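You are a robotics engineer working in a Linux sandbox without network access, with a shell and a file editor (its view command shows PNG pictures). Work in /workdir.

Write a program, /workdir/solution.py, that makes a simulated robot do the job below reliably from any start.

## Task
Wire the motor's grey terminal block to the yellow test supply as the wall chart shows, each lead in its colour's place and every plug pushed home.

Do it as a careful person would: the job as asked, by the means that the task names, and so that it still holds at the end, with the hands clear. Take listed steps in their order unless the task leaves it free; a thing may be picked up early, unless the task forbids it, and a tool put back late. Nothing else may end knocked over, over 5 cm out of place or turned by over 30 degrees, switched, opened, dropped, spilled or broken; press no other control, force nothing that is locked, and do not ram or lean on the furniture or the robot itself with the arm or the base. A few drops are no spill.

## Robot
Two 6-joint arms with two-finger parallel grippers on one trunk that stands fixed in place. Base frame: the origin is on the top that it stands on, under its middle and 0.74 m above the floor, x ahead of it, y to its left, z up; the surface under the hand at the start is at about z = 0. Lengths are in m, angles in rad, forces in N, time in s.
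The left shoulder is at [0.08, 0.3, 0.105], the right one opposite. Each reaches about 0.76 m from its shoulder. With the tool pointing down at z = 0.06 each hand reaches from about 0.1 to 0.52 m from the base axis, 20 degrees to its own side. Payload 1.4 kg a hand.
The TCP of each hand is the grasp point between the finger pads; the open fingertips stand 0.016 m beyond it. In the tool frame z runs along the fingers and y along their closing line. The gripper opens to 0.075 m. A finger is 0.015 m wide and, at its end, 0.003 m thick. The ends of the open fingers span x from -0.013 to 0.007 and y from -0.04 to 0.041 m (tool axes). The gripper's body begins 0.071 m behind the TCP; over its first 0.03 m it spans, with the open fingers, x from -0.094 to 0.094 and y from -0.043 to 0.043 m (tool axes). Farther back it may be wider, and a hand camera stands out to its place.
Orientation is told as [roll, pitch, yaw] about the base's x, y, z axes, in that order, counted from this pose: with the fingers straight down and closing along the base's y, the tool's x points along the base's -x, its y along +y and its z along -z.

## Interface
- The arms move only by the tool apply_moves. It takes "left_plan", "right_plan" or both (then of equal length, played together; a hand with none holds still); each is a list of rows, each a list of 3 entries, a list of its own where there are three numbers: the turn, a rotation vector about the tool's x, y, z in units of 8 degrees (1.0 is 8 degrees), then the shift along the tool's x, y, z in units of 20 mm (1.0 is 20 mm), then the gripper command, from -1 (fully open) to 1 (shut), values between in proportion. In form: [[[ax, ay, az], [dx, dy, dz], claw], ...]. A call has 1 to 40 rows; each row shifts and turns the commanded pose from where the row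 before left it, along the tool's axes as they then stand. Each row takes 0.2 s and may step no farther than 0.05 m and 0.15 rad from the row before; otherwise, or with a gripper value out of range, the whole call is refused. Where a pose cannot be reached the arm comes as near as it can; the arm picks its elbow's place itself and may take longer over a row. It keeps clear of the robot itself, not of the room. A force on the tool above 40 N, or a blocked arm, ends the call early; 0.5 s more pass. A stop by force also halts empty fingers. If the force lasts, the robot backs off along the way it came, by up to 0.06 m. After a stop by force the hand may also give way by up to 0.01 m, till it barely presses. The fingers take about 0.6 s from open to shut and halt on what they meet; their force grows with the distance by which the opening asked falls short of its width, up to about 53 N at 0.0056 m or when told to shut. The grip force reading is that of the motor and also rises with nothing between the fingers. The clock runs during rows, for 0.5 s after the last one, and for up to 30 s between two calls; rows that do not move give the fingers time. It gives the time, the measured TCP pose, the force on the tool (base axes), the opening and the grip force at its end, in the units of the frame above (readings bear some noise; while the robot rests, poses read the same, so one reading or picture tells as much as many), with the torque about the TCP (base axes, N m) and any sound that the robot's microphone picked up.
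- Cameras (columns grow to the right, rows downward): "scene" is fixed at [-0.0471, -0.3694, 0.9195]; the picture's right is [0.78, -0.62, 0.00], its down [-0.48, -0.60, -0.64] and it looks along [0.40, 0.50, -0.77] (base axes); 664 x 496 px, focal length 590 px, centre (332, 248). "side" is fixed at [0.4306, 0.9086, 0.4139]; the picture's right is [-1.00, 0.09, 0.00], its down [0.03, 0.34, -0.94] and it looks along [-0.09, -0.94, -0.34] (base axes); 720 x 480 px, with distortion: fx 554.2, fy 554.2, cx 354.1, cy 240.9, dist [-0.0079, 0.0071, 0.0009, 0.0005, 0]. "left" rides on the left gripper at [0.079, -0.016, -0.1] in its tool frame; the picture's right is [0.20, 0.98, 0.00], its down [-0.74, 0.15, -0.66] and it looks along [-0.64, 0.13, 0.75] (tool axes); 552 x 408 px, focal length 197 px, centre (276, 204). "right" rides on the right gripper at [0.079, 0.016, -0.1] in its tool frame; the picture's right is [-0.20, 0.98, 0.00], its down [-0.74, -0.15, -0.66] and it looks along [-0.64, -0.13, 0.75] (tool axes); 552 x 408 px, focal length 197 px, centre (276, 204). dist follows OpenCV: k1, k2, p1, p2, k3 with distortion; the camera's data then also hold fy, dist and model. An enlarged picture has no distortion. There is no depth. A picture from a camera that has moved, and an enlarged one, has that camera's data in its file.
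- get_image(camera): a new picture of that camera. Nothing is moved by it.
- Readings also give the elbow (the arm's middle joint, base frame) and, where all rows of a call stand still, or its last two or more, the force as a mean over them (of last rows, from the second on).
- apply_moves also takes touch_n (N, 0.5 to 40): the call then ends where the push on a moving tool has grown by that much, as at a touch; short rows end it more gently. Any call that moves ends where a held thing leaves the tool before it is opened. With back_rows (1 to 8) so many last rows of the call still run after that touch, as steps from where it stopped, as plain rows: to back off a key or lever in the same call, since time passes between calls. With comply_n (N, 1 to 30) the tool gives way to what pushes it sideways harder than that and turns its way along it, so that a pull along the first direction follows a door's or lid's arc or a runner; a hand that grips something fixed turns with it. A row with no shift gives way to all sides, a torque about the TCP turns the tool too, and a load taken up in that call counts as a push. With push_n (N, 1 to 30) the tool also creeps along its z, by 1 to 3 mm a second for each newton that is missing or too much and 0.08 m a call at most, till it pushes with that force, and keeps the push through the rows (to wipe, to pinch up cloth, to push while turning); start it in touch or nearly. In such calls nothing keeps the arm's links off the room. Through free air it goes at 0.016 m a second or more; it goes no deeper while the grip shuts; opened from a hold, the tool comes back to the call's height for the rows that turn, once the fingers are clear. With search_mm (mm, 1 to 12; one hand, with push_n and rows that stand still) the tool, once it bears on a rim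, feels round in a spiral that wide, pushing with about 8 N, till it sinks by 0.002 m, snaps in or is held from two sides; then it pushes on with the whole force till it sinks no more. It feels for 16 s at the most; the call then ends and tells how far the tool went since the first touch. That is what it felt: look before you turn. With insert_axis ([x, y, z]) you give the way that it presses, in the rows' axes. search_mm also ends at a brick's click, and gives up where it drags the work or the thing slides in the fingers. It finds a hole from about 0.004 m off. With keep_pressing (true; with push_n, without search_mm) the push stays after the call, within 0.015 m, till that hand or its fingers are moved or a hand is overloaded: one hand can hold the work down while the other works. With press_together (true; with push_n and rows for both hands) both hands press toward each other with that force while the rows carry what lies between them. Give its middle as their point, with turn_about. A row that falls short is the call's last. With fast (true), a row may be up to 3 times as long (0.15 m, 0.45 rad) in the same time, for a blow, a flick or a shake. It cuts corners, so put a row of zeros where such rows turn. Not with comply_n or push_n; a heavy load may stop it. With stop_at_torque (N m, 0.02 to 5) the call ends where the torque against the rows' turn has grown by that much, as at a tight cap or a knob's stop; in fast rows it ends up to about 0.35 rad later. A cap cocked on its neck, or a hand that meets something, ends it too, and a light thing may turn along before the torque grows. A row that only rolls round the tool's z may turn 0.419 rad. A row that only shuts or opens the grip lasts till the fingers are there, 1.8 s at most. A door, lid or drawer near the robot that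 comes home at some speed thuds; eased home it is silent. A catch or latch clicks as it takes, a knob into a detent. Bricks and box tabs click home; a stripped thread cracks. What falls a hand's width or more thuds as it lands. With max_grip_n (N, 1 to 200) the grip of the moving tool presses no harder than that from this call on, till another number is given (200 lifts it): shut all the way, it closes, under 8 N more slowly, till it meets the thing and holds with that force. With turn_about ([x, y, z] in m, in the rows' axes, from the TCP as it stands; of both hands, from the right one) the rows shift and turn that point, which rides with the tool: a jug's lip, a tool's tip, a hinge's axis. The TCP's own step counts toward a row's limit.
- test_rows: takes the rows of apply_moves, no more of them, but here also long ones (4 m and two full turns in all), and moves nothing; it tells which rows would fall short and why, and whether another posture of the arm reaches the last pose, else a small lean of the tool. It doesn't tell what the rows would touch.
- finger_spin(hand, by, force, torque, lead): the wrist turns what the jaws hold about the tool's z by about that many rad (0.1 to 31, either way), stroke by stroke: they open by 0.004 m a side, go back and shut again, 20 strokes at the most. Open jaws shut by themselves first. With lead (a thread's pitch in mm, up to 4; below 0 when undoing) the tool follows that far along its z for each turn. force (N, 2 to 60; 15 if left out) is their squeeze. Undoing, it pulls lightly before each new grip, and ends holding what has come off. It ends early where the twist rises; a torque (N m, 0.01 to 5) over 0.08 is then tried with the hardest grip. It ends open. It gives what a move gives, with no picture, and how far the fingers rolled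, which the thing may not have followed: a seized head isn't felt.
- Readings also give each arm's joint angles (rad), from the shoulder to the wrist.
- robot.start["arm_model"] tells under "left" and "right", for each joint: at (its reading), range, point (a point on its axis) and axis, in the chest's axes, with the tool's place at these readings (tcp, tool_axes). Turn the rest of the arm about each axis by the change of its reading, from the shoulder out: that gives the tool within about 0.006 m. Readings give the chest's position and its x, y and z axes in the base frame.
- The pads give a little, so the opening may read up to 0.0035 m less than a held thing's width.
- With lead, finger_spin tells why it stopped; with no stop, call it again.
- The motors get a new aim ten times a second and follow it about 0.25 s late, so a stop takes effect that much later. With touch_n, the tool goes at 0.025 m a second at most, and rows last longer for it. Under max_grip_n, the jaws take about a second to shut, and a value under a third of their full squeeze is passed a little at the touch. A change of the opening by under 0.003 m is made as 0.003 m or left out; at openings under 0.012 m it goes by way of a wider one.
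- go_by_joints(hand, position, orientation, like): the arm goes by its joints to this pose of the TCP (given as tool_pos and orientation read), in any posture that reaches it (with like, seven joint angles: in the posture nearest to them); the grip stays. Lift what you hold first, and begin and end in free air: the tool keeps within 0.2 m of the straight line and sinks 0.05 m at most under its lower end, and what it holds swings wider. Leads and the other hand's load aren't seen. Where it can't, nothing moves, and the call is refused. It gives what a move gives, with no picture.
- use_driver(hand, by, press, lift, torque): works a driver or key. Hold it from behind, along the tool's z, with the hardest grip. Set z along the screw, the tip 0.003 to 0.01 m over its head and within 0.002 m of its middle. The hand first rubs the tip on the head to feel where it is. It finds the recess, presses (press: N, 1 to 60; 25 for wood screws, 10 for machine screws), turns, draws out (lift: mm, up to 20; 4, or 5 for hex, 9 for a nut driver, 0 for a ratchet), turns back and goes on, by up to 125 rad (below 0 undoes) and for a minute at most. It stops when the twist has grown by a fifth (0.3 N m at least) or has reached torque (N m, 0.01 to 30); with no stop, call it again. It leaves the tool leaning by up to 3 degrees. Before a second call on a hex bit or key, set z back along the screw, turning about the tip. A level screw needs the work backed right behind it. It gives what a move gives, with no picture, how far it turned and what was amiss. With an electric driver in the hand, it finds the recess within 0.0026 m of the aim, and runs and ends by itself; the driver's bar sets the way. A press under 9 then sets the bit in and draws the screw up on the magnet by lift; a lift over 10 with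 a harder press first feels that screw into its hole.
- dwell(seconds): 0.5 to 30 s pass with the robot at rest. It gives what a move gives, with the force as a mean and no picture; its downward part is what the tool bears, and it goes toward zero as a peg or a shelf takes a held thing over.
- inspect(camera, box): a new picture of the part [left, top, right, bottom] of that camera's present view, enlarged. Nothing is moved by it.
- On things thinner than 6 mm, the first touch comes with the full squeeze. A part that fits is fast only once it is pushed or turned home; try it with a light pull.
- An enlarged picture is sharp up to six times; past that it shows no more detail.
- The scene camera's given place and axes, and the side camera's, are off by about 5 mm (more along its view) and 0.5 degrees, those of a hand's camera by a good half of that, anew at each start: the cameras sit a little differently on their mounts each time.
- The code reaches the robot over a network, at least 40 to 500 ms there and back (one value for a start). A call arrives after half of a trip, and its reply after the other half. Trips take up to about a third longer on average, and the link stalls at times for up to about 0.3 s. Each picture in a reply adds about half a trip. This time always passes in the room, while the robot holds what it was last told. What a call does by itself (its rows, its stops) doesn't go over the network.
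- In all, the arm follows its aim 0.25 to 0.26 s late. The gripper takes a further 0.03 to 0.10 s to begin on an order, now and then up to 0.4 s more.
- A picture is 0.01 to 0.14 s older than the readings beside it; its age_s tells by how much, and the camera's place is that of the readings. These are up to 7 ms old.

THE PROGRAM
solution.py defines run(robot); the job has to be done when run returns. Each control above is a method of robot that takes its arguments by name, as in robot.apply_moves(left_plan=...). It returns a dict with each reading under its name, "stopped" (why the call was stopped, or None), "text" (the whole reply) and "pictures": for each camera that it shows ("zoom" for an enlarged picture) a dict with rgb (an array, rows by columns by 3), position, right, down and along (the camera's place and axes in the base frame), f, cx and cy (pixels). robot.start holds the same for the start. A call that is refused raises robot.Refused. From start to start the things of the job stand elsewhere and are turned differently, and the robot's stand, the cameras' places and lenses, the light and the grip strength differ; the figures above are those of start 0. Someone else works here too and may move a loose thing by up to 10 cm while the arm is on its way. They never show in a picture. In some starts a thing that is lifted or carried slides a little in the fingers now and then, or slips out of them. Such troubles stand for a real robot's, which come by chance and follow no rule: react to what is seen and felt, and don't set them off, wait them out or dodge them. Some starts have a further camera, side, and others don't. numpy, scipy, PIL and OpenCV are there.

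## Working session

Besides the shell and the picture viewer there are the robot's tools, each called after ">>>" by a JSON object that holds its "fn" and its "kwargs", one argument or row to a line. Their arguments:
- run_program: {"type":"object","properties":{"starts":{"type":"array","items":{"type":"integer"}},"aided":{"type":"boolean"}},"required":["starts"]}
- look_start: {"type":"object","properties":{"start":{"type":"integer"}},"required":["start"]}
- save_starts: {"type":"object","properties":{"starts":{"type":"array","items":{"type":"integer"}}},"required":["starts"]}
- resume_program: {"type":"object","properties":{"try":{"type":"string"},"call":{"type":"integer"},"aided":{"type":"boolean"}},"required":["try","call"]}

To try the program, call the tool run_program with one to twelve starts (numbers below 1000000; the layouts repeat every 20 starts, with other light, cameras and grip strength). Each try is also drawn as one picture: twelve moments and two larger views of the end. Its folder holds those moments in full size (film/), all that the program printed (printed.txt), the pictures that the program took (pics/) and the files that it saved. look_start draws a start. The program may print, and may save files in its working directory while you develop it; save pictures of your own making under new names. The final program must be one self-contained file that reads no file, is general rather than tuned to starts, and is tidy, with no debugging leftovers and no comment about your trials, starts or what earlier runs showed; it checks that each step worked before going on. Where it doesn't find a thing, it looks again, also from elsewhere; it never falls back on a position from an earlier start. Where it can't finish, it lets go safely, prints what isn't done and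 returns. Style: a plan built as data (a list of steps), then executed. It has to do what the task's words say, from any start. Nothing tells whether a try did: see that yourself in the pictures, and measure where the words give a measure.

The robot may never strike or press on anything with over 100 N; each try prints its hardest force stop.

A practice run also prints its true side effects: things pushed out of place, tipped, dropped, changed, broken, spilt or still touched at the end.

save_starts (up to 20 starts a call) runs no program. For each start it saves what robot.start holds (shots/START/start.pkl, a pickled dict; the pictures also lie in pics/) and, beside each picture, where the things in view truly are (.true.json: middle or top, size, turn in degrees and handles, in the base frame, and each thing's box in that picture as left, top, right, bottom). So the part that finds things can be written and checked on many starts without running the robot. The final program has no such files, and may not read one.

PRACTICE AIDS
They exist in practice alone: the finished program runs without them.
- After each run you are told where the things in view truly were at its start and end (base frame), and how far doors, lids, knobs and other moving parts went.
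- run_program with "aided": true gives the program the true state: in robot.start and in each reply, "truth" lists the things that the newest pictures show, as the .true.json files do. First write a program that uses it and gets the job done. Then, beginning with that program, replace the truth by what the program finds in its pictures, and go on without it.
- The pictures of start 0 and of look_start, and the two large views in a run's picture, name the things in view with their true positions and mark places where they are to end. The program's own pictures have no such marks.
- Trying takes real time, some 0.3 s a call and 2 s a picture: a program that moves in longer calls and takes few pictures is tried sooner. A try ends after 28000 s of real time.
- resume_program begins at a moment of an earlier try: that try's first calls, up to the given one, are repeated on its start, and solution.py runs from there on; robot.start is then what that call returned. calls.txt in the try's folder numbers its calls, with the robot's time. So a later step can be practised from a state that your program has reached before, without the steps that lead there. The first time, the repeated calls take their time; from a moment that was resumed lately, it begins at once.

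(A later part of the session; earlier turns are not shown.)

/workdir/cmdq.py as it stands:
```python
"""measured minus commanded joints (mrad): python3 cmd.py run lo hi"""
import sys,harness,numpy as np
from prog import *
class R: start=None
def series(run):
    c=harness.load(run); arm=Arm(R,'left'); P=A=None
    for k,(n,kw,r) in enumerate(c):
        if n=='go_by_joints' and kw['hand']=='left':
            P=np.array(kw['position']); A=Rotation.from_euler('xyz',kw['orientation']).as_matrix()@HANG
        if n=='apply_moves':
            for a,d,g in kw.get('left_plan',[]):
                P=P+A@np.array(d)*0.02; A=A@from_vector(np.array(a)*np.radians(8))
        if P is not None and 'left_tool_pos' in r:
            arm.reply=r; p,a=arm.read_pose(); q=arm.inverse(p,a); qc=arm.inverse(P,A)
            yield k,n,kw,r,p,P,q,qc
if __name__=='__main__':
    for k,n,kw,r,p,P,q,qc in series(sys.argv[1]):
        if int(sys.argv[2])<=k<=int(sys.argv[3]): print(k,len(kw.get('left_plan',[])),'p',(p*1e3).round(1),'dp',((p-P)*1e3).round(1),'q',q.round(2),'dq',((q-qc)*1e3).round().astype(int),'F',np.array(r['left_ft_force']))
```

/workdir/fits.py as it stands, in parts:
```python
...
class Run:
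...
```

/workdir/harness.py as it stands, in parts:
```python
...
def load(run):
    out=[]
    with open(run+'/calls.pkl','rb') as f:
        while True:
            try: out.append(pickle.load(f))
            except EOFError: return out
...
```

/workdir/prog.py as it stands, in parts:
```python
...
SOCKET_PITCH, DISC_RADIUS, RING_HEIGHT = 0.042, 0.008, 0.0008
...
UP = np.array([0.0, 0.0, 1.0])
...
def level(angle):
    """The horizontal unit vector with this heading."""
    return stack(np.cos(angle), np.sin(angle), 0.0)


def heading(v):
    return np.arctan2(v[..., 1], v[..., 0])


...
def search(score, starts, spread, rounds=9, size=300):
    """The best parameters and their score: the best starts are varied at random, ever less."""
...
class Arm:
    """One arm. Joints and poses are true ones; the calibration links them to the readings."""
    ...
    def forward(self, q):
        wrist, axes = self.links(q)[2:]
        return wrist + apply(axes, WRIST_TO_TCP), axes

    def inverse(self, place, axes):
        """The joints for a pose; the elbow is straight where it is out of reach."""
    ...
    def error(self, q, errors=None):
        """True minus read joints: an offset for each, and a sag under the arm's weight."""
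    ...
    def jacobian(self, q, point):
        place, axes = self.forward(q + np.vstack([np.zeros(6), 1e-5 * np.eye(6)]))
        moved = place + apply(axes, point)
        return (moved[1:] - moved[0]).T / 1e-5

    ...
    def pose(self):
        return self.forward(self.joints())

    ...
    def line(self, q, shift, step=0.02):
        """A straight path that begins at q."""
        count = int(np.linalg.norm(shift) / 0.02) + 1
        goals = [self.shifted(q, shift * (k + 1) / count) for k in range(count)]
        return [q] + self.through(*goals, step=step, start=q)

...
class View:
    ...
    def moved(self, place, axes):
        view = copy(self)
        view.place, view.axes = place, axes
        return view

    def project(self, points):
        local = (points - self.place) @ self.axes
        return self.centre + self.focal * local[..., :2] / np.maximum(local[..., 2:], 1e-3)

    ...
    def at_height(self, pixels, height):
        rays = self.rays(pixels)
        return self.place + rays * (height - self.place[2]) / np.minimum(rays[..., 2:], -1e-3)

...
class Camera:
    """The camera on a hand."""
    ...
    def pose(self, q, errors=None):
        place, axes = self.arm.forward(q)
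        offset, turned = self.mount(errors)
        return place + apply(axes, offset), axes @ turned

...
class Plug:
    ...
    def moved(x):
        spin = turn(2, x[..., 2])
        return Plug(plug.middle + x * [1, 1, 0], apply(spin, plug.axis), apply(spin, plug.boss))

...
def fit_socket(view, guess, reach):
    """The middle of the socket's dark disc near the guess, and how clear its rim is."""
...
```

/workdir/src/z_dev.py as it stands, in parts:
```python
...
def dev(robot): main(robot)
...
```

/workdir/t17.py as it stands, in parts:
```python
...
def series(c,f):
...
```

View /workdir/v/a.png

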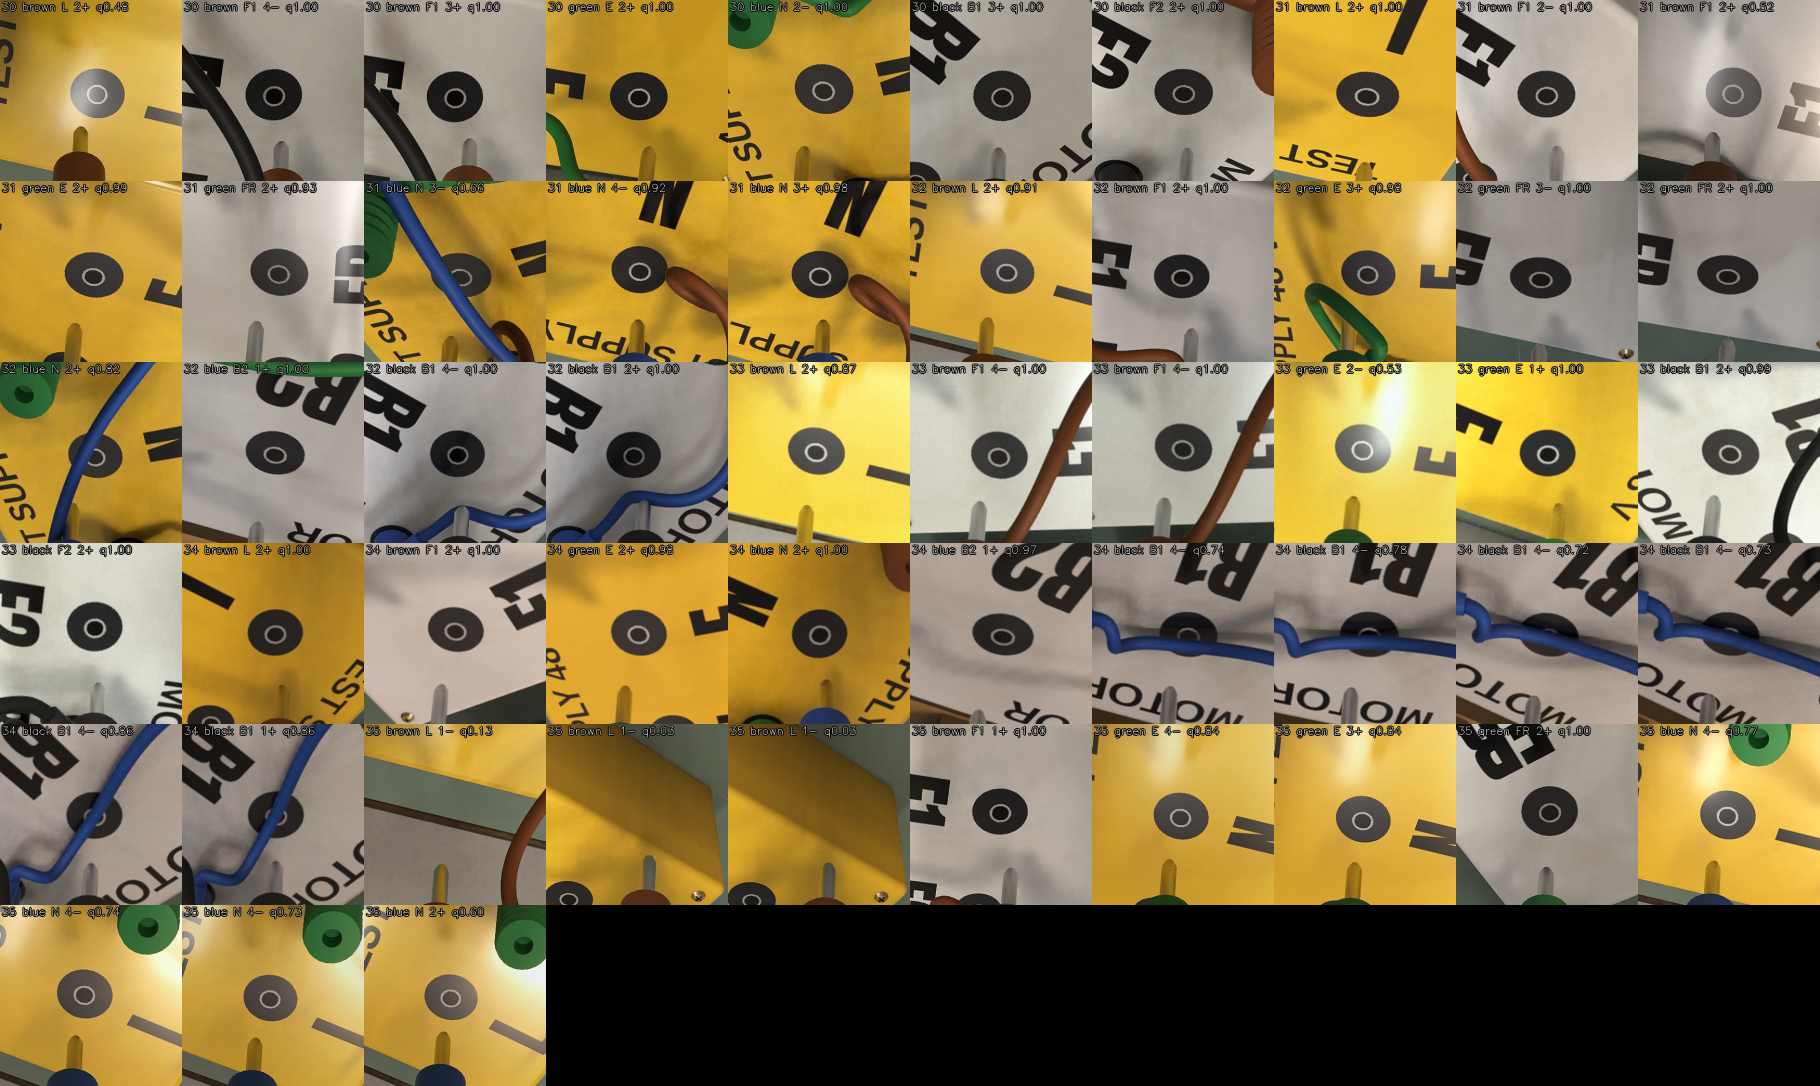

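```bash
cd /workdir; cat land.py; awk -F'[[ ]' '$2>=363 && $2<=460' runs/021_start33/dev.txt | grep -v heard | cut -c1-170 | head -90
```

```text
"""landing pictures of all pecks: python3 land.py run[,run] [lo hi]"""
import sys,re
from fits import *
ims=[]; lo,hi=(int(sys.argv[2]),int(sys.argv[3])) if len(sys.argv)>2 else (0,9999)
for run in sys.argv[1].split(','):
    R=Run('runs/'+run); L=open('runs/'+run+'/dev.txt').read().split('\n')
    for i,l in enumerate(L):
        m=re.match(r'\[(\d+) t\d+ p(\d+)\] +press \(8\).*tip \[ *(\S+) +(\S+) +([-\d.]+)',l)
        if m and lo<=int(m[2])-1<=hi:
            z=re.search(r'nod.* (\S+) *\]',L[i-1]); z=float(z[1])-5 if z else 0
            v=R.view(int(m[2])-1); ims.append(label(v.rgb[84:324,156:396].copy(),'%d %.1f %s'%(v.no,z,m[5])))
n=len(ims); sc=min(1,(1800*1100/(n*240*240))**.5); tile(ims,int(1800/(240*sc)),scale=sc)
[363 t529 p128]   fit_held ((V127) (.) .) -> (Held(a20.4 rear[-5.9  0.6  8.1] tip[11.2  0.5 54.1]) 0.7558) 
[363 t529 p128]  > insert (F1)
[367 t538 p128]   settle () -> None bias [ 2. -1. 10.  1.  3.  2.] off [-4.  2. -3.  4.  4.  0.]
[368 t538 p129]   fit_held ((V128) (.) .) -> (Held(a20.6 rear[-5.6  0.6  7.7] tip[11.7  0.4 53.5]) 0.7404) 
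[369 t538 p130]   fit_socket (V129 [0.4143 0.213  0.0391] 0.006) -> ([0.4147 0.2128 0.0391] 0.98291034) 
[371 t543 p130]   settle () -> None bias [3. 3. 1. 2. 2. 3.] off [-1. -1. -1.  1.  1.  3.]
[372 t543 p131]   fit_held ((V128 V130) (. .) .) -> (Held(a20.8 rear[-6.   0.7  8.3] tip[11.4  0.5 54.1]) 0.7391) 
[373 t543 p132]   fit_socket (V131 [0.4147 0.2128 0.0391] 0.006) -> ([0.4146 0.2137 0.0391] 0.99651366) 
[377 t547 p132]   trim () -> True at [ 1.5 -0.6 19.7]
[378 t548 p132]   nod () -> None at [413.7 214.3  -0.1]
[379 t548 p133]   fit_held ((V128 V130 V132) (. . .) .) -> (Held(a20.8 rear[-5.9  0.6  8.1] tip[11.5  0.5 53.9]) 0.7482) 
[379 t548 p133]   > peck ([0.4146 0.2137 0.0391] [0. 0. 0.])
[380 t548 p134]    fit_socket (V133 [0.4146 0.2137 0.0391] 0.006) -> ([0.4147 0.214  0.0391] 0.9037695) 
[383 t552 p134]    trim () -> True at [1.3 0.  6.8]
[384 t552 p135]    fit_socket (V134 [0.4147 0.214  0.0391] 0.006) -> ([0.415  0.2147 0.0391] 0.90865785) 
[385 t553 p135]    trim () -> False at [ 0.9 -0.7  6.7]
[386 t554 p135]    nod () -> None at [413.5 214.5   2.6]
[388 t556 p136]    press (8) -> False tip [-0.6 -0.4 -3.2] F [0.3, -1.8, 8.3]
[389 t557 p136]    press (13) -> False tip [-1.3 -0.6 -4. ] F [-0.5, -0.1, 13.0]
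[390 t558 p136]    press (16) -> False tip [-1.5 -1.1 -4.2] F [1.0, -0.8, 15.2]
[391 t559 p136]    press (17) -> False tip [-1.5 -1.4 -4.5] F [1.9, 0.0, 16.7]
[392 t561 p136]    press (10) -> False tip [-0.8 -0.4 -3.7] F [0.0, -1.0, 10.3]
[393 t562 p136]    press (5) -> False tip [-0.5 -0.2 -3.2] F [-0.3, -0.2, 4.9]
[394 t563 p136]    press (0) -> False tip [-0.2  0.1 -2.5] F [-1.1, 0.9, -0.2]
[395 t564 p136]    fit_socket (V135 [0.415  0.2147 0.0391] 0.005) -> ([0.4145 0.2137 0.0391] 0.8508586) 
[395 t564 p136]   peck  -> (False [ 0.0002  0.002  -0.    ]) 
[396 t566 p136]   nod () -> None at [415.1 214.2   0.8]
[397 t566 p137]   fit_held ((V136) (.) .) -> (Held(a20.6 rear[-5.6  0.7  7.6] tip[11.6  0.3 53.5]) 0.7877) 
[397 t566 p137]   > peck ([0.4146 0.2137 0.0391] [0.0002 0.002  0.    ])
[398 t566 p138]    fit_socket (V137 [0.4146 0.2137 0.0391] 0.006) -> ([0.4149 0.2145 0.0391] 0.92039543) 
[403 t570 p138]    trim () -> True at [ 0.9 -1.2  8.3]
[404 t570 p139]    fit_socket (V138 [0.4149 0.2145 0.0391] 0.006) -> ([0.4147 0.2141 0.0391] 0.96969) 
[405 t571 p139]    trim () -> False at [ 1.1 -0.4  8.2]
[406 t573 p139]    nod () -> None at [413.6 216.6   2.7]
[408 t574 p140]    press (8) -> False tip [-0.5 -0.4 -2.7] F [2.4, -1.8, 7.6]
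[409 t576 p140]    press (13) -> False tip [-0.9 -0.8 -3.6] F [2.6, -1.1, 14.7]
[410 t577 p140]    press (16) -> False tip [-1.1 -1.1 -4.1] F [1.0, 0.0, 15.2]
[411 t578 p140]    press (17) -> False tip [-1.2 -1.1 -4.1] F [0.0, -1.1, 17.6]
[412 t579 p140]    press (10) -> False tip [-0.7 -0.6 -3.3] F [0.1, 0.0, 10.6]
[413 t580 p140]    press (5) -> False tip [-0.4 -0.4 -2.7] F [0.6, -0.8, 4.7]
[414 t582 p140]    press (0) -> False tip [ 0.1  0.2 -2. ] F [-0.6, -1.0, -0.6]
[415 t582 p140]    fit_socket (V139 [0.4147 0.2141 0.0391] 0.005) -> ([0.4145 0.2139 0.0391] 0.8349318) 
[415 t582 p140]   peck  -> (False [ 0.0007  0.0028 -0.    ]) 
[416 t584 p140]   nod () -> None at [414.8 216.4   2. ]
[417 t584 p141]   fit_held ((V140) (.) .) -> (Held(a20.8 rear[-5.8  0.9  7.9] tip[11.5  0.3 53.7]) 0.792) 
[417 t584 p141]   > peck ([0.4146 0.2137 0.0391] [0.0011 0.0043 0.    ])
[418 t584 p142]    fit_socket (V141 [0.4146 0.2137 0.0391] 0.006) -> ([0.4149 0.2144 0.0391] 0.96622247) 
[421 t587 p142]    trim () -> True at [-0.2 -0.6  7.6]
[422 t587 p143]    fit_socket (V142 [0.4149 0.2144 0.0391] 0.006) -> ([0.4149 0.2146 0.0391] 0.9665332) 
[427 t591 p143]    trim () -> True at [-0.6  0.6  5. ]
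[428 t593 p143]    nod () -> None at [413.9 219.6   2.9]
[430 t594 p144]    press (8) -> False tip [-0.4 -0.6 -3.1] F [1.8, -0.9, 8.1]
[431 t596 p144]    press (13) -> False tip [-1.1 -0.7 -3.8] F [1.4, -1.2, 12.7]
[432 t597 p144]    press (16) -> False tip [-1.4 -1.  -4.3] F [-1.4, 0.5, 14.8]
[433 t598 p144]    press (17) -> False tip [-1.2 -0.8 -4.4] F [-0.1, -0.3, 16.1]
[434 t599 p144]    press (10) -> False tip [-0.8 -0.3 -3.6] F [-1.0, 0.2, 9.5]
[435 t601 p144]    press (5) -> False tip [-0.4 -0.1 -2.6] F [-0.2, -0.3, 5.0]
[436 t602 p144]    press (0) -> False tip [-0.6 -0.5 -2.1] F [0.8, -0.5, 0.2]
[437 t603 p144]    fit_socket (V143 [0.4149 0.2146 0.0391] 0.005) -> ([0.4144 0.2133 0.0391] 0.83084613) 
[437 t603 p144]   peck  -> (False [ 0.0004  0.0016 -0.    ]) 
[438 t604 p144]   nod () -> None at [415.4 219.3   1.3]
[439 t604 p145]   fit_held ((V144) (.) .) -> (Held(a20.6 rear[-5.7  0.7  7.9] tip[11.5  0.3 53.8]) 0.7878) 
[439 t604 p145]   > peck ([0.4146 0.2137 0.0391] [-0.      0.0002 -0.    ])
[440 t604 p146]    fit_socket (V145 [0.4146 0.2137 0.0391] 0.006) -> ([0.4144 0.2138 0.0391] 0.9637446) 
[444 t608 p146]    trim () -> True at [ 0.7 -1.   6.3]
[445 t608 p147]    fit_socket (V146 [0.4144 0.2138 0.0391] 0.006) -> ([0.4145 0.2134 0.0391] 0.8909504) 
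[446 t609 p147]    trim () -> False at [ 0.7 -0.1  6.4]
[447 t611 p147]    nod () -> None at [413.1 213.9   2.3]
[449 t613 p148]    press (8) -> False tip [-0.5 -0.3 -3.2] F [1.6, -0.4, 7.8]
[450 t614 p148]    press (13) -> False tip [-1.1 -0.6 -3.8] F [2.3, -1.5, 10.9]
[451 t615 p148]    press (16) -> False tip [-1.4 -1.3 -4. ] F [2.0, -1.8, 16.6]
[452 t616 p148]    press (17) -> False tip [-1.6 -0.9 -4.3] F [-0.1, -1.2, 16.9]
[453 t618 p148]    press (10) -> False tip [-0.7 -0.7 -3.5] F [2.6, -0.6, 10.9]
[454 t619 p148]    press (5) -> False tip [-0.6 -0.3 -3. ] F [-1.1, 0.2, 3.9]
[455 t620 p148]    press (0) -> False tip [-0.3 -0.5 -2.3] F [0.8, -0.5, -1.5]
[456 t621 p148]    fit_socket (V147 [0.4145 0.2134 0.0391] 0.005) -> ([0.4142 0.2133 0.0391] 0.83797807) 
[456 t621 p148]   peck  -> (False [ 0.0008  0.0031 -0.    ]) 
[456 t621 p148]   > sweep ([0.4146 0.2137 0.0391])
[457 t623 p148]    nod () -> None at [415.  212.7  -0.8]
[460 t626 p148]    nod () -> None at [430.1 215.5  -0.6]
```

```bash
cd /workdir; cat > pecks.py <<'EOF'
"""all pecks: aim, landing, seen miss"""
import sys,re
from fits import *
from tilts import calib,series
np.set_printoptions(precision=1,suppress=True,linewidth=170)
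out=[]
vec=lambda s:np.array(s.split(),float)
for run in sys.argv[1:]:
    R=Run('runs/'+run); L=open('runs/'+run+'/dev.txt').read().split('\n'); st=pickle.load(open('runs/%s/state.pkl'%run,'rb'))
    class Rb: start=R.calls[0][2]
    arm=Arm(Rb,'left'); arm.errors=st['err']; C=Camera(arm); C.errors=st['cam']
    S={k:q for k,n,kw,r,p,P,q,qc in series('runs/'+run)}
    def view(no):
        v=R.view(no); axes=v.axes@C.nominal[1].T; rd=arm.inverse(v.place-axes@C.nominal[0],axes); return v.moved(*C.pose(rd+arm.error(rd)))
    cur=None
    for l in L:
        m=re.match(r'\[(\d+) t\d+ p(\d+)\] +(.*)',l)
        if not m: continue
        k,p,s=int(m[1]),int(m[2]),m[3]
        if s.startswith('> insert'): name=s[10:-1]; n=0
        m=re.search(r'Held\(a\S+ rear\[(.*?)\] tip\[(.*?)\]',s)
        if m: tip=vec(m[2])/1e3
        m=re.match(r'> peck \(\[(.*?)\] \[(.*?)\]',s)
        if m: cur=dict(run=run[-2:],name=name,n=n,bias=vec(m[2]),tip=tip,z=[],k=k); n+=1; out.append(cur)
        if not cur: continue
        m=re.match(r'fit_socket .* 0.006\) -> \(\[(.*?)\] (\S+)\)',s)
        if m and 'landed' not in cur: cur['socket']=vec(m[1])
        if s.startswith('trim') and 'landed' not in cur:
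            q=S[k]+arm.error(S[k]); pl,ax=arm.forward(q); cur['before']=pl+ax@tip; cur['rate']=arm.jacobian(q,tip)[:,1]
        if s.startswith('nod') and 'landed' not in cur:
            q=S[k]+arm.error(S[k]); pl,ax=arm.forward(q); cur['landed']=pl+ax@tip; v=view(p); cur['no']=p
            seen,ql=fit_socket(v,cur['socket'],0.005); cur['seen']=seen; cur['ql']=ql; cur['eye']=v.place
            cur['truly']=v.at_height(v.project(cur['landed']),seen[2]+RING_HEIGHT); cur['yaw']=q[0]
        m=re.match(r'press \((\S+)\) -> (\w+) tip \[ *(\S+) +(\S+) +([-\d.]+)',s)
        if m: cur['z'].append(float(m[5]))
        if s.startswith(('peck  ->','TROUBLE')): cur=None
pickle.dump(out,open('pecks.pkl','wb'))
EOF
python3 pecks.py 021_start3{0,1,2,3,4,5}; cat > pk2.py <<'EOF'
import pickle,numpy as np
from prog import *
np.set_printoptions(precision=1,suppress=True,linewidth=170,formatter=dict(float=lambda x:'%4.1f'%x))
for c in pickle.load(open('pecks.pkl','rb')):
    if c['ql']<.3 or (c['run']=='34' and c['name']=='B1'): continue
    away=level(heading(c['seen']-c['eye'])); F=np.array([away,np.cross(UP,away)]); rad=level(c['yaw']); G=np.array([rad,np.cross(UP,rad)])
    aim=c['socket']+c['bias']; pred=c['before']+c['rate']*(c['landed'][2]-c['before'][2])/c['rate'][2]
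    pred0=c['before']+c['rate']*(aim[2]-c['before'][2])/c['rate'][2]
    print(c['run'],'%-2s'%c['name'],c['n'],c['no'],'IN ' if min(c['z'])<-9 else '   ','z %4.1f %5.1f'%((c['landed']-c['seen'])[2]*1e3,c['z'][0]),'miss(aw,sd)',F@(c['truly']-c['seen'])*1e3,'bias',F@c['bias']*1e3,'| rad/tan trim',G@(pred0-aim)*1e3,'drift',G@(c['landed']-pred)*1e3,'sock',G@(c['seen']-c['socket'])*1e3,'aw%4.0f'%np.degrees((heading(away)-c['yaw']+np.pi)%(2*np.pi)-np.pi))
EOF
python3 pk2.py
```

```text
30 L  0 63     z -2.9  -3.4 miss(aw,sd) [-1.7  0.1] bias [ 0.0  0.0] | rad/tan trim [-0.1  0.3] drift [-0.1 -0.2] sock [-0.5 -0.8] aw  95
30 L  1 67 IN  z -4.6  -9.1 miss(aw,sd) [-0.9  0.6] bias [ 1.8  0.6] | rad/tan trim [ 0.1 -0.6] drift [ 0.0  1.3] sock [-0.4 -0.4] aw  95
30 F1 0 99     z -2.7  -6.1 miss(aw,sd) [-1.9 -0.1] bias [ 0.0  0.0] | rad/tan trim [ 0.3  0.3] drift [ 0.2 -0.4] sock [-0.3  0.4] aw -51
30 F1 1 103     z -1.5  -6.1 miss(aw,sd) [ 1.9 -0.6] bias [ 2.0  0.0] | rad/tan trim [ 0.3 -0.6] drift [-0.1 -0.2] sock [-0.6  0.8] aw -51
30 F1 2 107     z -3.7  -6.1 miss(aw,sd) [-0.3 -0.4] bias [ 2.4  0.1] | rad/tan trim [-0.1 -0.5] drift [ 0.3  0.3] sock [-0.4  0.6] aw -50
30 F1 3 111     z -4.5  -6.2 miss(aw,sd) [-2.7 -0.6] bias [ 1.1  0.1] | rad/tan trim [-0.4  0.2] drift [ 0.4 -0.2] sock [-0.3  0.6] aw -50
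30 F1 4 119     z -3.4  -6.1 miss(aw,sd) [-1.6 -0.9] bias [ 0.0  0.0] | rad/tan trim [ 0.0 -0.7] drift [ 0.1  0.5] sock [-0.5  1.5] aw -52
30 F1 5 123     z -4.5  -6.0 miss(aw,sd) [-0.7 -0.3] bias [ 1.6  0.5] | rad/tan trim [ 0.7 -0.3] drift [-0.1 -0.4] sock [-0.5  1.0] aw -52
30 F1 6 127 IN  z -6.0 -11.2 miss(aw,sd) [-0.4 -0.8] bias [ 4.4  0.3] | rad/tan trim [ 0.1  0.3] drift [-0.2 -0.2] sock [-0.3  0.8] aw -52
30 E  0 148     z -2.6  -3.3 miss(aw,sd) [-2.7 -1.0] bias [ 0.0  0.0] | rad/tan trim [-0.0  0.4] drift [-0.2 -0.3] sock [ 0.3  0.9] aw -77
30 E  1 152 IN  z -4.0  -8.2 miss(aw,sd) [-1.7 -0.2] bias [ 2.6  0.5] | rad/tan trim [-0.5  0.6] drift [ 0.2 -0.4] sock [-0.2  0.9] aw -78
30 N  0 241     z -2.6  -3.8 miss(aw,sd) [-2.3 -0.9] bias [ 0.0  0.0] | rad/tan trim [ 1.3  0.4] drift [-0.2 -0.8] sock [-0.4 -1.1] aw  77
30 N  1 245 IN  z -4.7  -8.1 miss(aw,sd) [-3.3  0.5] bias [ 2.2  0.1] | rad/tan trim [-0.1 -0.2] drift [-0.0 -0.5] sock [-0.4 -0.7] aw  76
30 B1 0 482     z -2.1  -5.4 miss(aw,sd) [-2.4 -0.6] bias [ 0.0  0.0] | rad/tan trim [-0.1 -0.1] drift [-0.7  0.2] sock [-0.6  0.6] aw -13
30 B1 1 486     z -2.5  -5.4 miss(aw,sd) [-2.6  0.6] bias [ 1.5  0.5] | rad/tan trim [-0.9  0.6] drift [-0.9 -0.4] sock [-0.7 -0.3] aw -15
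30 B1 2 490 IN  z -2.8  -8.9 miss(aw,sd) [ 0.7 -0.2] bias [ 3.5 -0.4] | rad/tan trim [-0.1  0.2] drift [-0.2 -0.0] sock [-0.9 -0.0] aw -15
30 F2 0 521     z -3.4  -4.3 miss(aw,sd) [-4.2 -0.4] bias [ 0.0  0.0] | rad/tan trim [ 0.2  0.1] drift [ 0.2 -0.4] sock [-0.1  0.2] aw -34
30 F2 1 525 IN  z -1.9  -9.1 miss(aw,sd) [ 2.7  0.1] bias [ 4.5  0.1] | rad/tan trim [ 0.3  0.1] drift [ 0.1 -0.5] sock [-0.7  0.4] aw -34
31 L  0 104     z -2.0  -3.1 miss(aw,sd) [-3.5  0.8] bias [ 0.0  0.0] | rad/tan trim [-0.1  0.1] drift [ 0.2 -0.3] sock [-0.7 -0.7] aw -34
31 L  1 108 IN  z -2.9  -8.1 miss(aw,sd) [-1.1 -0.3] bias [ 3.5 -0.9] | rad/tan trim [-0.2 -1.7] drift [ 0.3  1.5] sock [-0.8 -0.5] aw -35
31 F1 0 159     z -2.5  -3.0 miss(aw,sd) [-3.2 -1.0] bias [ 0.0  0.0] | rad/tan trim [ 0.1  0.3] drift [-1.2 -0.6] sock [-0.4  0.1] aw -79
31 F1 1 163 IN  z -3.1  -8.3 miss(aw,sd) [-1.8 -1.0] bias [ 3.1 -0.5] | rad/tan trim [-0.7  0.8] drift [ 0.4  0.1] sock [-0.2  0.4] aw -79
31 F1 0 193     z -3.1  -3.6 miss(aw,sd) [-2.7  0.4] bias [ 0.0  0.0] | rad/tan trim [ 0.0  1.0] drift [-0.0 -0.8] sock [-0.2 -0.2] aw  81
31 F1 1 197 IN  z -2.5  -8.7 miss(aw,sd) [ 0.2  1.2] bias [ 2.9  0.2] | rad/tan trim [-0.1 -0.8] drift [-0.5  0.6] sock [ 0.1 -0.2] aw  81
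31 E  0 210     z -2.5  -3.4 miss(aw,sd) [-4.1  0.7] bias [ 0.0  0.0] | rad/tan trim [-0.1 -1.0] drift [-0.3  0.2] sock [ 0.1 -0.7] aw  70
31 E  1 214 IN  z -2.8  -8.9 miss(aw,sd) [ 0.2  0.3] bias [ 3.1 -0.1] | rad/tan trim [-0.2  0.2] drift [ 0.0  0.3] sock [-0.4 -0.9] aw  70
31 FR 0 244     z -2.5  -3.0 miss(aw,sd) [-3.5  0.8] bias [ 0.0  0.0] | rad/tan trim [-0.0 -0.3] drift [-0.4 -0.2] sock [ 0.0 -0.4] aw  97
31 FR 1 248 IN  z -4.7  -8.8 miss(aw,sd) [-2.2  0.4] bias [ 3.0  0.1] | rad/tan trim [ 0.5  0.1] drift [-0.4  0.5] sock [-0.2 -0.1] aw  98
31 N  0 262     z -2.2  -3.3 miss(aw,sd) [-3.7  0.3] bias [ 0.0  0.0] | rad/tan trim [-0.2 -0.8] drift [ 0.0  0.7] sock [-0.3 -0.4] aw  28
31 N  1 266     z -1.0  -3.0 miss(aw,sd) [-0.7 -1.0] bias [ 3.3 -0.1] | rad/tan trim [-1.3 -1.0] drift [ 0.1  0.6] sock [-0.4  1.2] aw  28
31 N  2 270 IN  z -4.0  -8.3 miss(aw,sd) [-2.3  0.9] bias [ 4.1  1.2] | rad/tan trim [ 0.3 -0.6] drift [-0.2  0.3] sock [-0.3  0.0] aw  28
31 N  0 299     z -3.0  -4.3 miss(aw,sd) [-4.2 -0.6] bias [ 0.0  0.0] | rad/tan trim [ 0.3 -0.3] drift [-1.3  0.2] sock [-0.2  0.1] aw -25
31 N  1 303     z -3.8  -4.5 miss(aw,sd) [-2.1 -0.9] bias [ 2.9  0.1] | rad/tan trim [-0.1 -0.2] drift [-1.2 -0.2] sock [-0.3  0.0] aw -24
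31 N  2 307     z -2.8  -3.7 miss(aw,sd) [ 2.3 -1.0] bias [ 5.2 -0.1] | rad/tan trim [ 0.2 -0.7] drift [ 0.1 -0.3] sock [-0.0  0.1] aw -24
31 N  3 311     z -2.3  -4.2 miss(aw,sd) [-1.6  0.3] bias [ 1.9  0.0] | rad/tan trim [-0.4  0.6] drift [ 0.0  0.4] sock [-0.2  0.5] aw -24
31 N  4 319     z -1.7  -4.1 miss(aw,sd) [-0.9  1.0] bias [ 0.0  0.0] | rad/tan trim [ 0.9 -0.4] drift [ 0.4 -0.1] sock [-0.3 -1.0] aw -20
31 N  5 323     z -1.1  -4.1 miss(aw,sd) [ 1.1 -1.0] bias [ 2.2 -1.0] | rad/tan trim [ 1.4 -0.1] drift [-1.5 -0.1] sock [-0.6 -0.0] aw -20
31 N  6 327 IN  z -2.5  -9.1 miss(aw,sd) [ 1.8 -0.2] bias [ 2.6 -0.1] | rad/tan trim [ 2.8 -0.9] drift [-1.6  0.8] sock [-0.7  0.6] aw -21
32 L  0 58     z -4.1  -5.0 miss(aw,sd) [-4.1  3.1] bias [ 0.0  0.0] | rad/tan trim [-2.3 -0.1] drift [-0.7 -0.1] sock [-0.4 -0.4] aw  98
32 L  1 62 IN  z -4.6  -9.7 miss(aw,sd) [-0.2  1.8] bias [ 4.1  0.6] | rad/tan trim [-0.5  0.1] drift [-0.6  0.5] sock [-0.3 -0.4] aw  98
32 F1 0 92     z -3.7  -4.3 miss(aw,sd) [-3.5 -0.1] bias [ 0.0  0.0] | rad/tan trim [ 0.1 -0.1] drift [ 0.4  0.1] sock [-0.6  0.9] aw -56
32 F1 1 96 IN  z -2.6  -8.6 miss(aw,sd) [ 1.2  0.3] bias [ 3.5 -0.0] | rad/tan trim [ 0.5  0.6] drift [ 0.0 -0.4] sock [-0.8  1.1] aw -57
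32 E  0 110     z -2.8  -3.8 miss(aw,sd) [-2.8  0.1] bias [ 0.0  0.0] | rad/tan trim [-0.3  0.0] drift [-0.1 -0.1] sock [-0.6 -0.8] aw  98
32 E  1 114     z -2.9  -3.4 miss(aw,sd) [-0.9  0.8] bias [ 2.8  0.8] | rad/tan trim [ 0.2 -1.1] drift [-0.3 -0.2] sock [-0.5 -1.2] aw  97
32 E  2 118 IN  z -4.5  -8.3 miss(aw,sd) [-1.1  0.1] bias [ 4.1  0.6] | rad/tan trim [ 0.6 -0.3] drift [ 0.2 -0.5] sock [-0.2 -1.0] aw  97
32 FR 0 169     z -1.6  -2.8 miss(aw,sd) [-1.4 -0.1] bias [ 0.0  0.0] | rad/tan trim [-0.2  0.1] drift [-0.1  0.1] sock [-2.2  1.6] aw -37
32 FR 1 173     z -0.4  -3.0 miss(aw,sd) [ 1.0  1.4] bias [ 1.0  0.0] | rad/tan trim [ 0.2 -0.2] drift [ 0.6  0.7] sock [-1.6  0.6] aw -38
32 FR 2 177 IN  z -2.7  -8.3 miss(aw,sd) [-2.0  0.2] bias [ 1.9 -0.4] | rad/tan trim [ 0.6 -0.2] drift [ 0.4  0.3] sock [-1.3  0.9] aw -39
32 FR 0 207     z -1.5  -3.1 miss(aw,sd) [-3.9  0.8] bias [ 0.0  0.0] | rad/tan trim [-0.2  0.5] drift [-0.1  0.1] sock [-1.0 -0.0] aw -43
32 FR 1 211 IN  z -3.6  -8.7 miss(aw,sd) [-4.0 -1.2] bias [ 3.1 -0.7] | rad/tan trim [-0.3  0.3] drift [-0.2  0.6] sock [-0.8  1.6] aw -43
32 N  0 225     z -3.5  -4.3 miss(aw,sd) [-4.4  0.2] bias [ 0.0  0.0] | rad/tan trim [ 0.3 -0.5] drift [-0.3  0.0] sock [-0.1 -0.0] aw  74
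32 N  1 229 IN  z -5.4  -9.5 miss(aw,sd) [-1.9  1.0] bias [ 4.0  0.1] | rad/tan trim [-0.8  0.1] drift [ 0.2  0.1] sock [-0.5 -0.0] aw  74
32 B2 0 259 IN  z -2.1  -5.7 miss(aw,sd) [-2.7 -0.6] bias [ 0.0  0.0] | rad/tan trim [ 0.3  0.2] drift [ 1.0 -0.2] sock [-0.1 -0.6] aw  60
32 B1 0 324     z -1.9  -5.4 miss(aw,sd) [-1.3  0.0] bias [ 0.0  0.0] | rad/tan trim [-0.3 -0.5] drift [ 0.4 -0.1] sock [-1.0 -0.3] aw -23
32 B1 1 328     z  0.5  -5.3 miss(aw,sd) [ 1.6 -0.7] bias [ 1.5 -0.7] | rad/tan trim [ 0.2 -0.0] drift [-0.5 -0.0] sock [-0.7  0.2] aw -22
32 B1 2 332     z -1.7  -4.7 miss(aw,sd) [-0.7 -0.1] bias [ 1.1 -0.1] | rad/tan trim [ 0.2 -0.1] drift [-0.5  0.7] sock [-1.0  0.6] aw -21
32 B1 3 336     z -1.5  -4.8 miss(aw,sd) [-1.9 -1.3] bias [-0.5  0.2] | rad/tan trim [ 0.2 -0.7] drift [-0.3 -0.2] sock [-0.4  0.8] aw -19
32 B1 4 343     z -4.3  -5.4 miss(aw,sd) [-4.5  0.1] bias [ 0.0  0.0] | rad/tan trim [-0.4  0.3] drift [ 0.3 -0.1] sock [-0.3 -0.0] aw -23
32 B1 5 347 IN  z -6.5 -11.2 miss(aw,sd) [-1.6 -0.8] bias [ 3.8  0.0] | rad/tan trim [ 2.3 -0.4] drift [-2.4 -0.0] sock [-0.7  0.4] aw -24
33 L  0 51     z -2.7  -3.5 miss(aw,sd) [-3.4  0.7] bias [ 0.0  0.0] | rad/tan trim [-0.1  0.3] drift [-0.5 -0.1] sock [-0.2 -0.0] aw  82
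33 L  1 55 IN  z -3.3  -8.5 miss(aw,sd) [-1.5 -0.3] bias [ 3.5  0.2] | rad/tan trim [ 0.5 -0.6] drift [ 0.0 -0.0] sock [-0.3  0.2] aw  83
33 F1 0 135     z -2.3  -3.2 miss(aw,sd) [-2.7  1.1] bias [ 0.0  0.0] | rad/tan trim [-0.0 -0.4] drift [-0.9 -0.3] sock [-0.2 -1.1] aw  93
33 F1 1 139     z -2.3  -2.7 miss(aw,sd) [-0.8  1.5] bias [ 2.0  0.4] | rad/tan trim [-0.2 -0.1] drift [-0.7  0.1] sock [-0.1 -0.2] aw  91
33 F1 2 143     z -2.1  -3.1 miss(aw,sd) [ 2.8  2.3] bias [ 4.4  0.3] | rad/tan trim [-1.6  0.4] drift [-0.2 -0.4] sock [-0.1 -1.3] aw  90
33 F1 3 147     z -2.7  -3.2 miss(aw,sd) [-3.4  1.2] bias [ 0.2  0.1] | rad/tan trim [-0.4  0.0] drift [-0.6 -0.2] sock [-0.2 -0.2] aw  88
33 F1 4 155     z -3.1  -3.6 miss(aw,sd) [-3.7  1.7] bias [ 0.0  0.0] | rad/tan trim [ 0.0 -0.6] drift [-1.6  0.1] sock [-0.4 -0.5] aw  93
33 F1 5 159     z -2.5  -3.0 miss(aw,sd) [-0.7  1.8] bias [ 3.3  0.6] | rad/tan trim [-0.7 -0.7] drift [-0.3 -0.2] sock [-0.2 -0.4] aw  91
33 F1 6 163     z -2.1  -2.8 miss(aw,sd) [ 2.0  1.2] bias [ 4.5  0.3] | rad/tan trim [-0.4  0.2] drift [-0.2 -0.5] sock [-0.0 -0.8] aw  91
33 F1 7 167     z -2.2  -3.3 miss(aw,sd) [-2.0  0.5] bias [ 0.7  0.0] | rad/tan trim [ 0.0 -0.2] drift [-0.5 -0.1] sock [-0.4 -0.7] aw  89
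33 E  0 184     z -3.3  -3.9 miss(aw,sd) [-3.7  0.9] bias [ 0.0  0.0] | rad/tan trim [-0.4  0.2] drift [-0.1 -0.5] sock [-0.0 -0.2] aw  88
33 E  1 188 IN  z -3.5  -8.7 miss(aw,sd) [-1.3  0.5] bias [ 3.4  0.1] | rad/tan trim [-0.1 -1.1] drift [ 0.3  0.0] sock [ 0.1 -0.3] aw  88
33 E  0 221 IN  z -3.4  -7.2 miss(aw,sd) [-3.7 -0.7] bias [ 0.0  0.0] | rad/tan trim [ 0.1  0.8] drift [-0.2 -1.2] sock [ 0.0 -0.2] aw -78
33 B1 0 429     z -2.0  -3.0 miss(aw,sd) [-2.4 -1.2] bias [ 0.0  0.0] | rad/tan trim [ 0.8  0.1] drift [ 0.1  0.1] sock [-0.6 -0.5] aw  91
33 B1 1 433 IN  z -2.7  -8.2 miss(aw,sd) [-0.7  0.6] bias [ 2.6  0.7] | rad/tan trim [-0.1  0.1] drift [ 0.6 -0.1] sock [ 0.0 -0.5] aw  91
33 F2 0 463     z -2.6  -4.4 miss(aw,sd) [-2.7 -0.2] bias [ 0.0  0.0] | rad/tan trim [ 0.3  0.6] drift [-0.2 -0.2] sock [-0.1  0.5] aw -64
33 F2 1 467 IN  z -3.9  -8.9 miss(aw,sd) [-1.6 -0.5] bias [ 2.2  0.2] | rad/tan trim [-0.0  0.0] drift [-0.1 -0.7] sock [-0.1 -0.4] aw -64
34 L  0 58     z -3.1  -3.4 miss(aw,sd) [-3.4 -0.1] bias [ 0.0  0.0] | rad/tan trim [ 0.4 -0.2] drift [ 0.1 -0.0] sock [ 0.2 -0.2] aw -66
34 L  1 62 IN  z -3.9  -9.3 miss(aw,sd) [-0.5  0.1] bias [ 3.6  0.2] | rad/tan trim [ 0.3 -0.3] drift [ 0.1  0.1] sock [ 0.0 -0.1] aw -66
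34 F1 0 96     z -2.5  -3.2 miss(aw,sd) [-2.5  1.1] bias [ 0.0  0.0] | rad/tan trim [-0.4 -0.5] drift [-0.2  0.3] sock [ 0.1 -1.2] aw  84
34 F1 1 100 IN  z -2.4  -9.0 miss(aw,sd) [-0.8 -0.4] bias [ 2.3 -0.2] | rad/tan trim [ 0.0  0.1] drift [ 0.4  0.3] sock [-0.2 -0.1] aw  85
34 E  0 113     z -3.2  -3.7 miss(aw,sd) [-3.2  0.2] bias [ 0.0  0.0] | rad/tan trim [ 0.2  0.4] drift [ 0.1  0.5] sock [-0.1  0.2] aw  83
34 E  1 117 IN  z -4.0  -9.2 miss(aw,sd) [-1.2 -0.1] bias [ 4.0  0.0] | rad/tan trim [-0.4 -0.7] drift [ 1.0  0.9] sock [ 0.0  0.6] aw  84
34 N  0 207     z -3.4  -3.8 miss(aw,sd) [-3.3 -0.4] bias [ 0.0  0.0] | rad/tan trim [ 0.1  0.4] drift [-0.1 -0.3] sock [ 0.1  0.1] aw -60
34 N  1 211 IN  z -5.4  -9.4 miss(aw,sd) [-2.4 -0.2] bias [ 3.0  0.2] | rad/tan trim [ 0.4  0.3] drift [-0.2  0.9] sock [ 0.1  0.7] aw -61
34 B2 0 246 IN  z -5.2  -8.7 miss(aw,sd) [-8.0 -0.2] bias [ 0.0  0.0] | rad/tan trim [ 0.4  1.1] drift [ 1.0 -0.8] sock [ 0.0 -0.9] aw  67
35 F1 0 168 IN  z -3.3  -8.9 miss(aw,sd) [-3.3 -0.2] bias [ 0.0  0.0] | rad/tan trim [ 0.5  1.1] drift [-0.5 -1.0] sock [-0.6  0.9] aw -71
35 E  0 182     z -3.2  -5.3 miss(aw,sd) [-2.9  0.3] bias [ 0.0  0.0] | rad/tan trim [-0.0  0.8] drift [ 0.2 -0.2] sock [ 0.0 -0.2] aw  91
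35 E  1 186     z -4.3  -5.2 miss(aw,sd) [-0.6  1.3] bias [ 3.4  0.0] | rad/tan trim [-0.1 -0.0] drift [-0.8 -0.8] sock [-0.1 -1.7] aw  91
35 E  2 190     z -3.0  -5.1 miss(aw,sd) [ 2.1  1.2] bias [ 4.8  0.1] | rad/tan trim [-0.4 -0.0] drift [-0.1 -0.0] sock [ 0.2 -1.1] aw  91
35 E  3 194     z -4.6  -5.2 miss(aw,sd) [-3.8  1.0] bias [ 1.1 -0.1] | rad/tan trim [-0.2 -0.3] drift [-0.3 -0.2] sock [-0.1 -0.5] aw  92
35 E  4 202     z -4.7  -5.8 miss(aw,sd) [-4.3  0.9] bias [ 0.0  0.0] | rad/tan trim [ 0.4  0.0] drift [-0.4 -0.0] sock [ 0.4 -0.8] aw  91
35 E  5 206     z -4.4  -5.0 miss(aw,sd) [ 0.1  1.4] bias [ 4.0 -0.2] | rad/tan trim [-0.3 -0.2] drift [-0.6  0.3] sock [ 0.1 -1.0] aw  90
35 E  6 210 IN  z -4.1 -10.0 miss(aw,sd) [ 1.3  0.1] bias [ 5.5 -0.2] | rad/tan trim [-0.2 -0.4] drift [ 0.3  0.2] sock [-0.1 -0.6] aw  90
35 FR 0 244     z -2.1  -2.9 miss(aw,sd) [-2.5 -0.7] bias [ 0.0  0.0] | rad/tan trim [-0.3 -0.4] drift [-0.1 -0.6] sock [-0.4 -0.3] aw   7
35 FR 1 248 IN  z -6.1  -8.8 miss(aw,sd) [-3.6  0.1] bias [ 1.8 -0.2] | rad/tan trim [ 0.3  0.2] drift [-0.2 -0.0] sock [-0.4 -0.1] aw   7
35 N  0 265     z -4.1  -5.4 miss(aw,sd) [-3.4  1.0] bias [ 0.0  0.0] | rad/tan trim [-0.2 -0.3] drift [-0.6 -0.2] sock [-0.3 -1.3] aw  83
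35 N  1 269     z -3.4  -5.4 miss(aw,sd) [-0.6  2.2] bias [ 2.8  0.2] | rad/tan trim [-0.4 -0.3] drift [-1.1 -0.7] sock [ 0.1 -1.4] aw  83
35 N  2 273     z -3.5  -5.5 miss(aw,sd) [ 0.5  1.6] bias [ 3.7 -0.2] | rad/tan trim [ 0.1 -0.0] drift [-1.3 -0.3] sock [ 0.1 -1.0] aw  83
35 N  3 277     z -5.0  -5.6 miss(aw,sd) [-4.1  0.7] bias [ 1.3 -0.1] | rad/tan trim [-0.0 -0.9] drift [-0.2  0.3] sock [-0.0 -0.5] aw  84
35 N  4 285     z -4.4  -5.4 miss(aw,sd) [-4.3  0.4] bias [ 0.0  0.0] | rad/tan trim [-0.2 -0.1] drift [ 0.2 -0.4] sock [-0.1 -0.4] aw  94
35 N  5 289     z -2.2  -4.9 miss(aw,sd) [ 1.5  1.5] bias [ 4.0  0.1] | rad/tan trim [-1.6 -0.3] drift [ 0.2 -0.1] sock [-0.2 -0.4] aw  95
35 N  6 293     z -4.3  -5.4 miss(aw,sd) [-0.4  1.5] bias [ 3.7  0.1] | rad/tan trim [-0.4 -0.6] drift [-1.0  0.3] sock [-0.3 -0.6] aw  97
35 N  7 296     z -4.0  -5.5 miss(aw,sd) [-0.3  2.1] bias [ 2.5  0.6] | rad/tan trim [-0.1 -0.5] drift [-0.9  0.2] sock [ 0.3 -1.6] aw  97
35 N  0 330     z -4.8  -5.6 miss(aw,sd) [-4.8  1.5] bias [ 0.0  0.0] | rad/tan trim [-0.1 -0.5] drift [-0.8 -0.4] sock [ 0.1 -0.8] aw  93
35 N  1 334     z -1.9  -5.1 miss(aw,sd) [ 1.9  0.9] bias [ 4.0  0.1] | rad/tan trim [ 0.0 -0.1] drift [-0.6 -0.4] sock [-0.0 -0.8] aw  93
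35 N  2 338     z -2.6  -5.4 miss(aw,sd) [ 0.7  0.7] bias [ 3.2  0.1] | rad/tan trim [-0.1 -0.2] drift [-0.2  0.3] sock [-0.0 -0.4] aw  93
35 N  3 342     z -4.0  -4.8 miss(aw,sd) [-2.2  1.1] bias [ 1.1  0.1] | rad/tan trim [-0.2  0.3] drift [-0.5 -0.6] sock [-0.0 -1.3] aw  93
35 N  4 349     z -4.7  -5.5 miss(aw,sd) [-4.5  0.2] bias [ 0.0  0.0] | rad/tan trim [-0.1  0.5] drift [ 0.3 -0.5] sock [-0.2 -0.3] aw  98
35 N  5 353 IN  z -4.3 -10.4 miss(aw,sd) [ 0.8 -0.5] bias [ 4.5  0.2] | rad/tan trim [ 0.5  0.3] drift [ 0.7 -0.5] sock [ 0.0 -1.3] aw  99
```

```bash
cd /workdir; cat > pk3.py <<'EOF'
import pickle,numpy as np,cv2
from prog import *
P=[c for c in pickle.load(open('pecks.pkl','rb')) if c['ql']>.3 and not(c['run']=='34' and c['name']=='B1')]
im=np.full((620,1800,3),255,np.uint8)
z8={}
for c in P:
    if min(c['z'])>-9: z8.setdefault((c['run'],c['name']),[]).append(c['z'][0])
for c in P:
    away=level(heading(c['seen']-c['eye'])); F=np.array([away,np.cross(UP,away)]); ok=min(c['z'])<-9
    ray=c['seen']-c['eye']; slope=np.hypot(*ray[:2])/-ray[2]; z=np.mean(z8.get((c['run'],c['name']),[-3.3]))
    at=c['landed']+c['rate']*((z+.8)*1e-3-(c['landed']-c['seen'])[2])/c['rate'][2]
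    for k,p in enumerate([F@(at-c['socket'])*1e3, F@(at-c['socket'])*1e3-[slope*(-z-3.3),0], F@(at-c['seen'])*1e3-[slope*(-z-3.3),0]]):
        o=np.array([600*k+150,310])
        for g in range(-2,8): cv2.line(im,(o[0]+g*55,10),(o[0]+g*55,610),(0,0,0) if g==0 else (225,225,225),1) if c is P[0] else 0
        for g in range(-5,6): cv2.line(im,(o[0]-110,310+g*55),(o[0]+385,310+g*55),(0,0,0) if g==0 else (225,225,225),1) if c is P[0] else 0
        u=(o+p*[55,-55]).astype(int); cv2.circle(im,tuple(map(int,u)),4,(0,160,0) if ok else (0,0,255),-1); cv2.putText(im,c['run'][1],(int(u[0])+4,int(u[1])),0,.35,(0,0,0))
print({k:round(np.mean(v),1) for k,v in z8.items()},slope)
cv2.imwrite('v/a.png',im)
EOF
python3 pk3.py
```

```text
{('30', 'L'): np.float64(-3.4), ('30', 'F1'): np.float64(-6.1), ('30', 'E'): np.float64(-3.3), ('30', 'N'): np.float64(-3.8), ('30', 'B1'): np.float64(-5.4), ('30', 'F2'): np.float64(-4.3), ('31', 'L'): np.float64(-3.1), ('31', 'F1'): np.float64(-3.3), ('31', 'E'): np.float64(-3.4), ('31', 'FR'): np.float64(-3.0), ('31', 'N'): np.float64(-3.9), ('32', 'L'): np.float64(-5.0), ('32', 'F1'): np.float64(-4.3), ('32', 'E'): np.float64(-3.6), ('32', 'FR'): np.float64(-3.0), ('32', 'N'): np.float64(-4.3), ('32', 'B1'): np.float64(-5.1), ('33', 'L'): np.float64(-3.5), ('33', 'F1'): np.float64(-3.1), ('33', 'E'): np.float64(-3.9), ('33', 'B1'): np.float64(-3.0), ('33', 'F2'): np.float64(-4.4), ('34', 'L'): np.float64(-3.4), ('34', 'F1'): np.float64(-3.2), ('34', 'E'): np.float64(-3.7), ('34', 'N'): np.float64(-3.8), ('35', 'E'): np.float64(-5.3), ('35', 'FR'): np.float64(-2.9), ('35', 'N'): np.float64(-5.3)} 0.9051747853304171
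```

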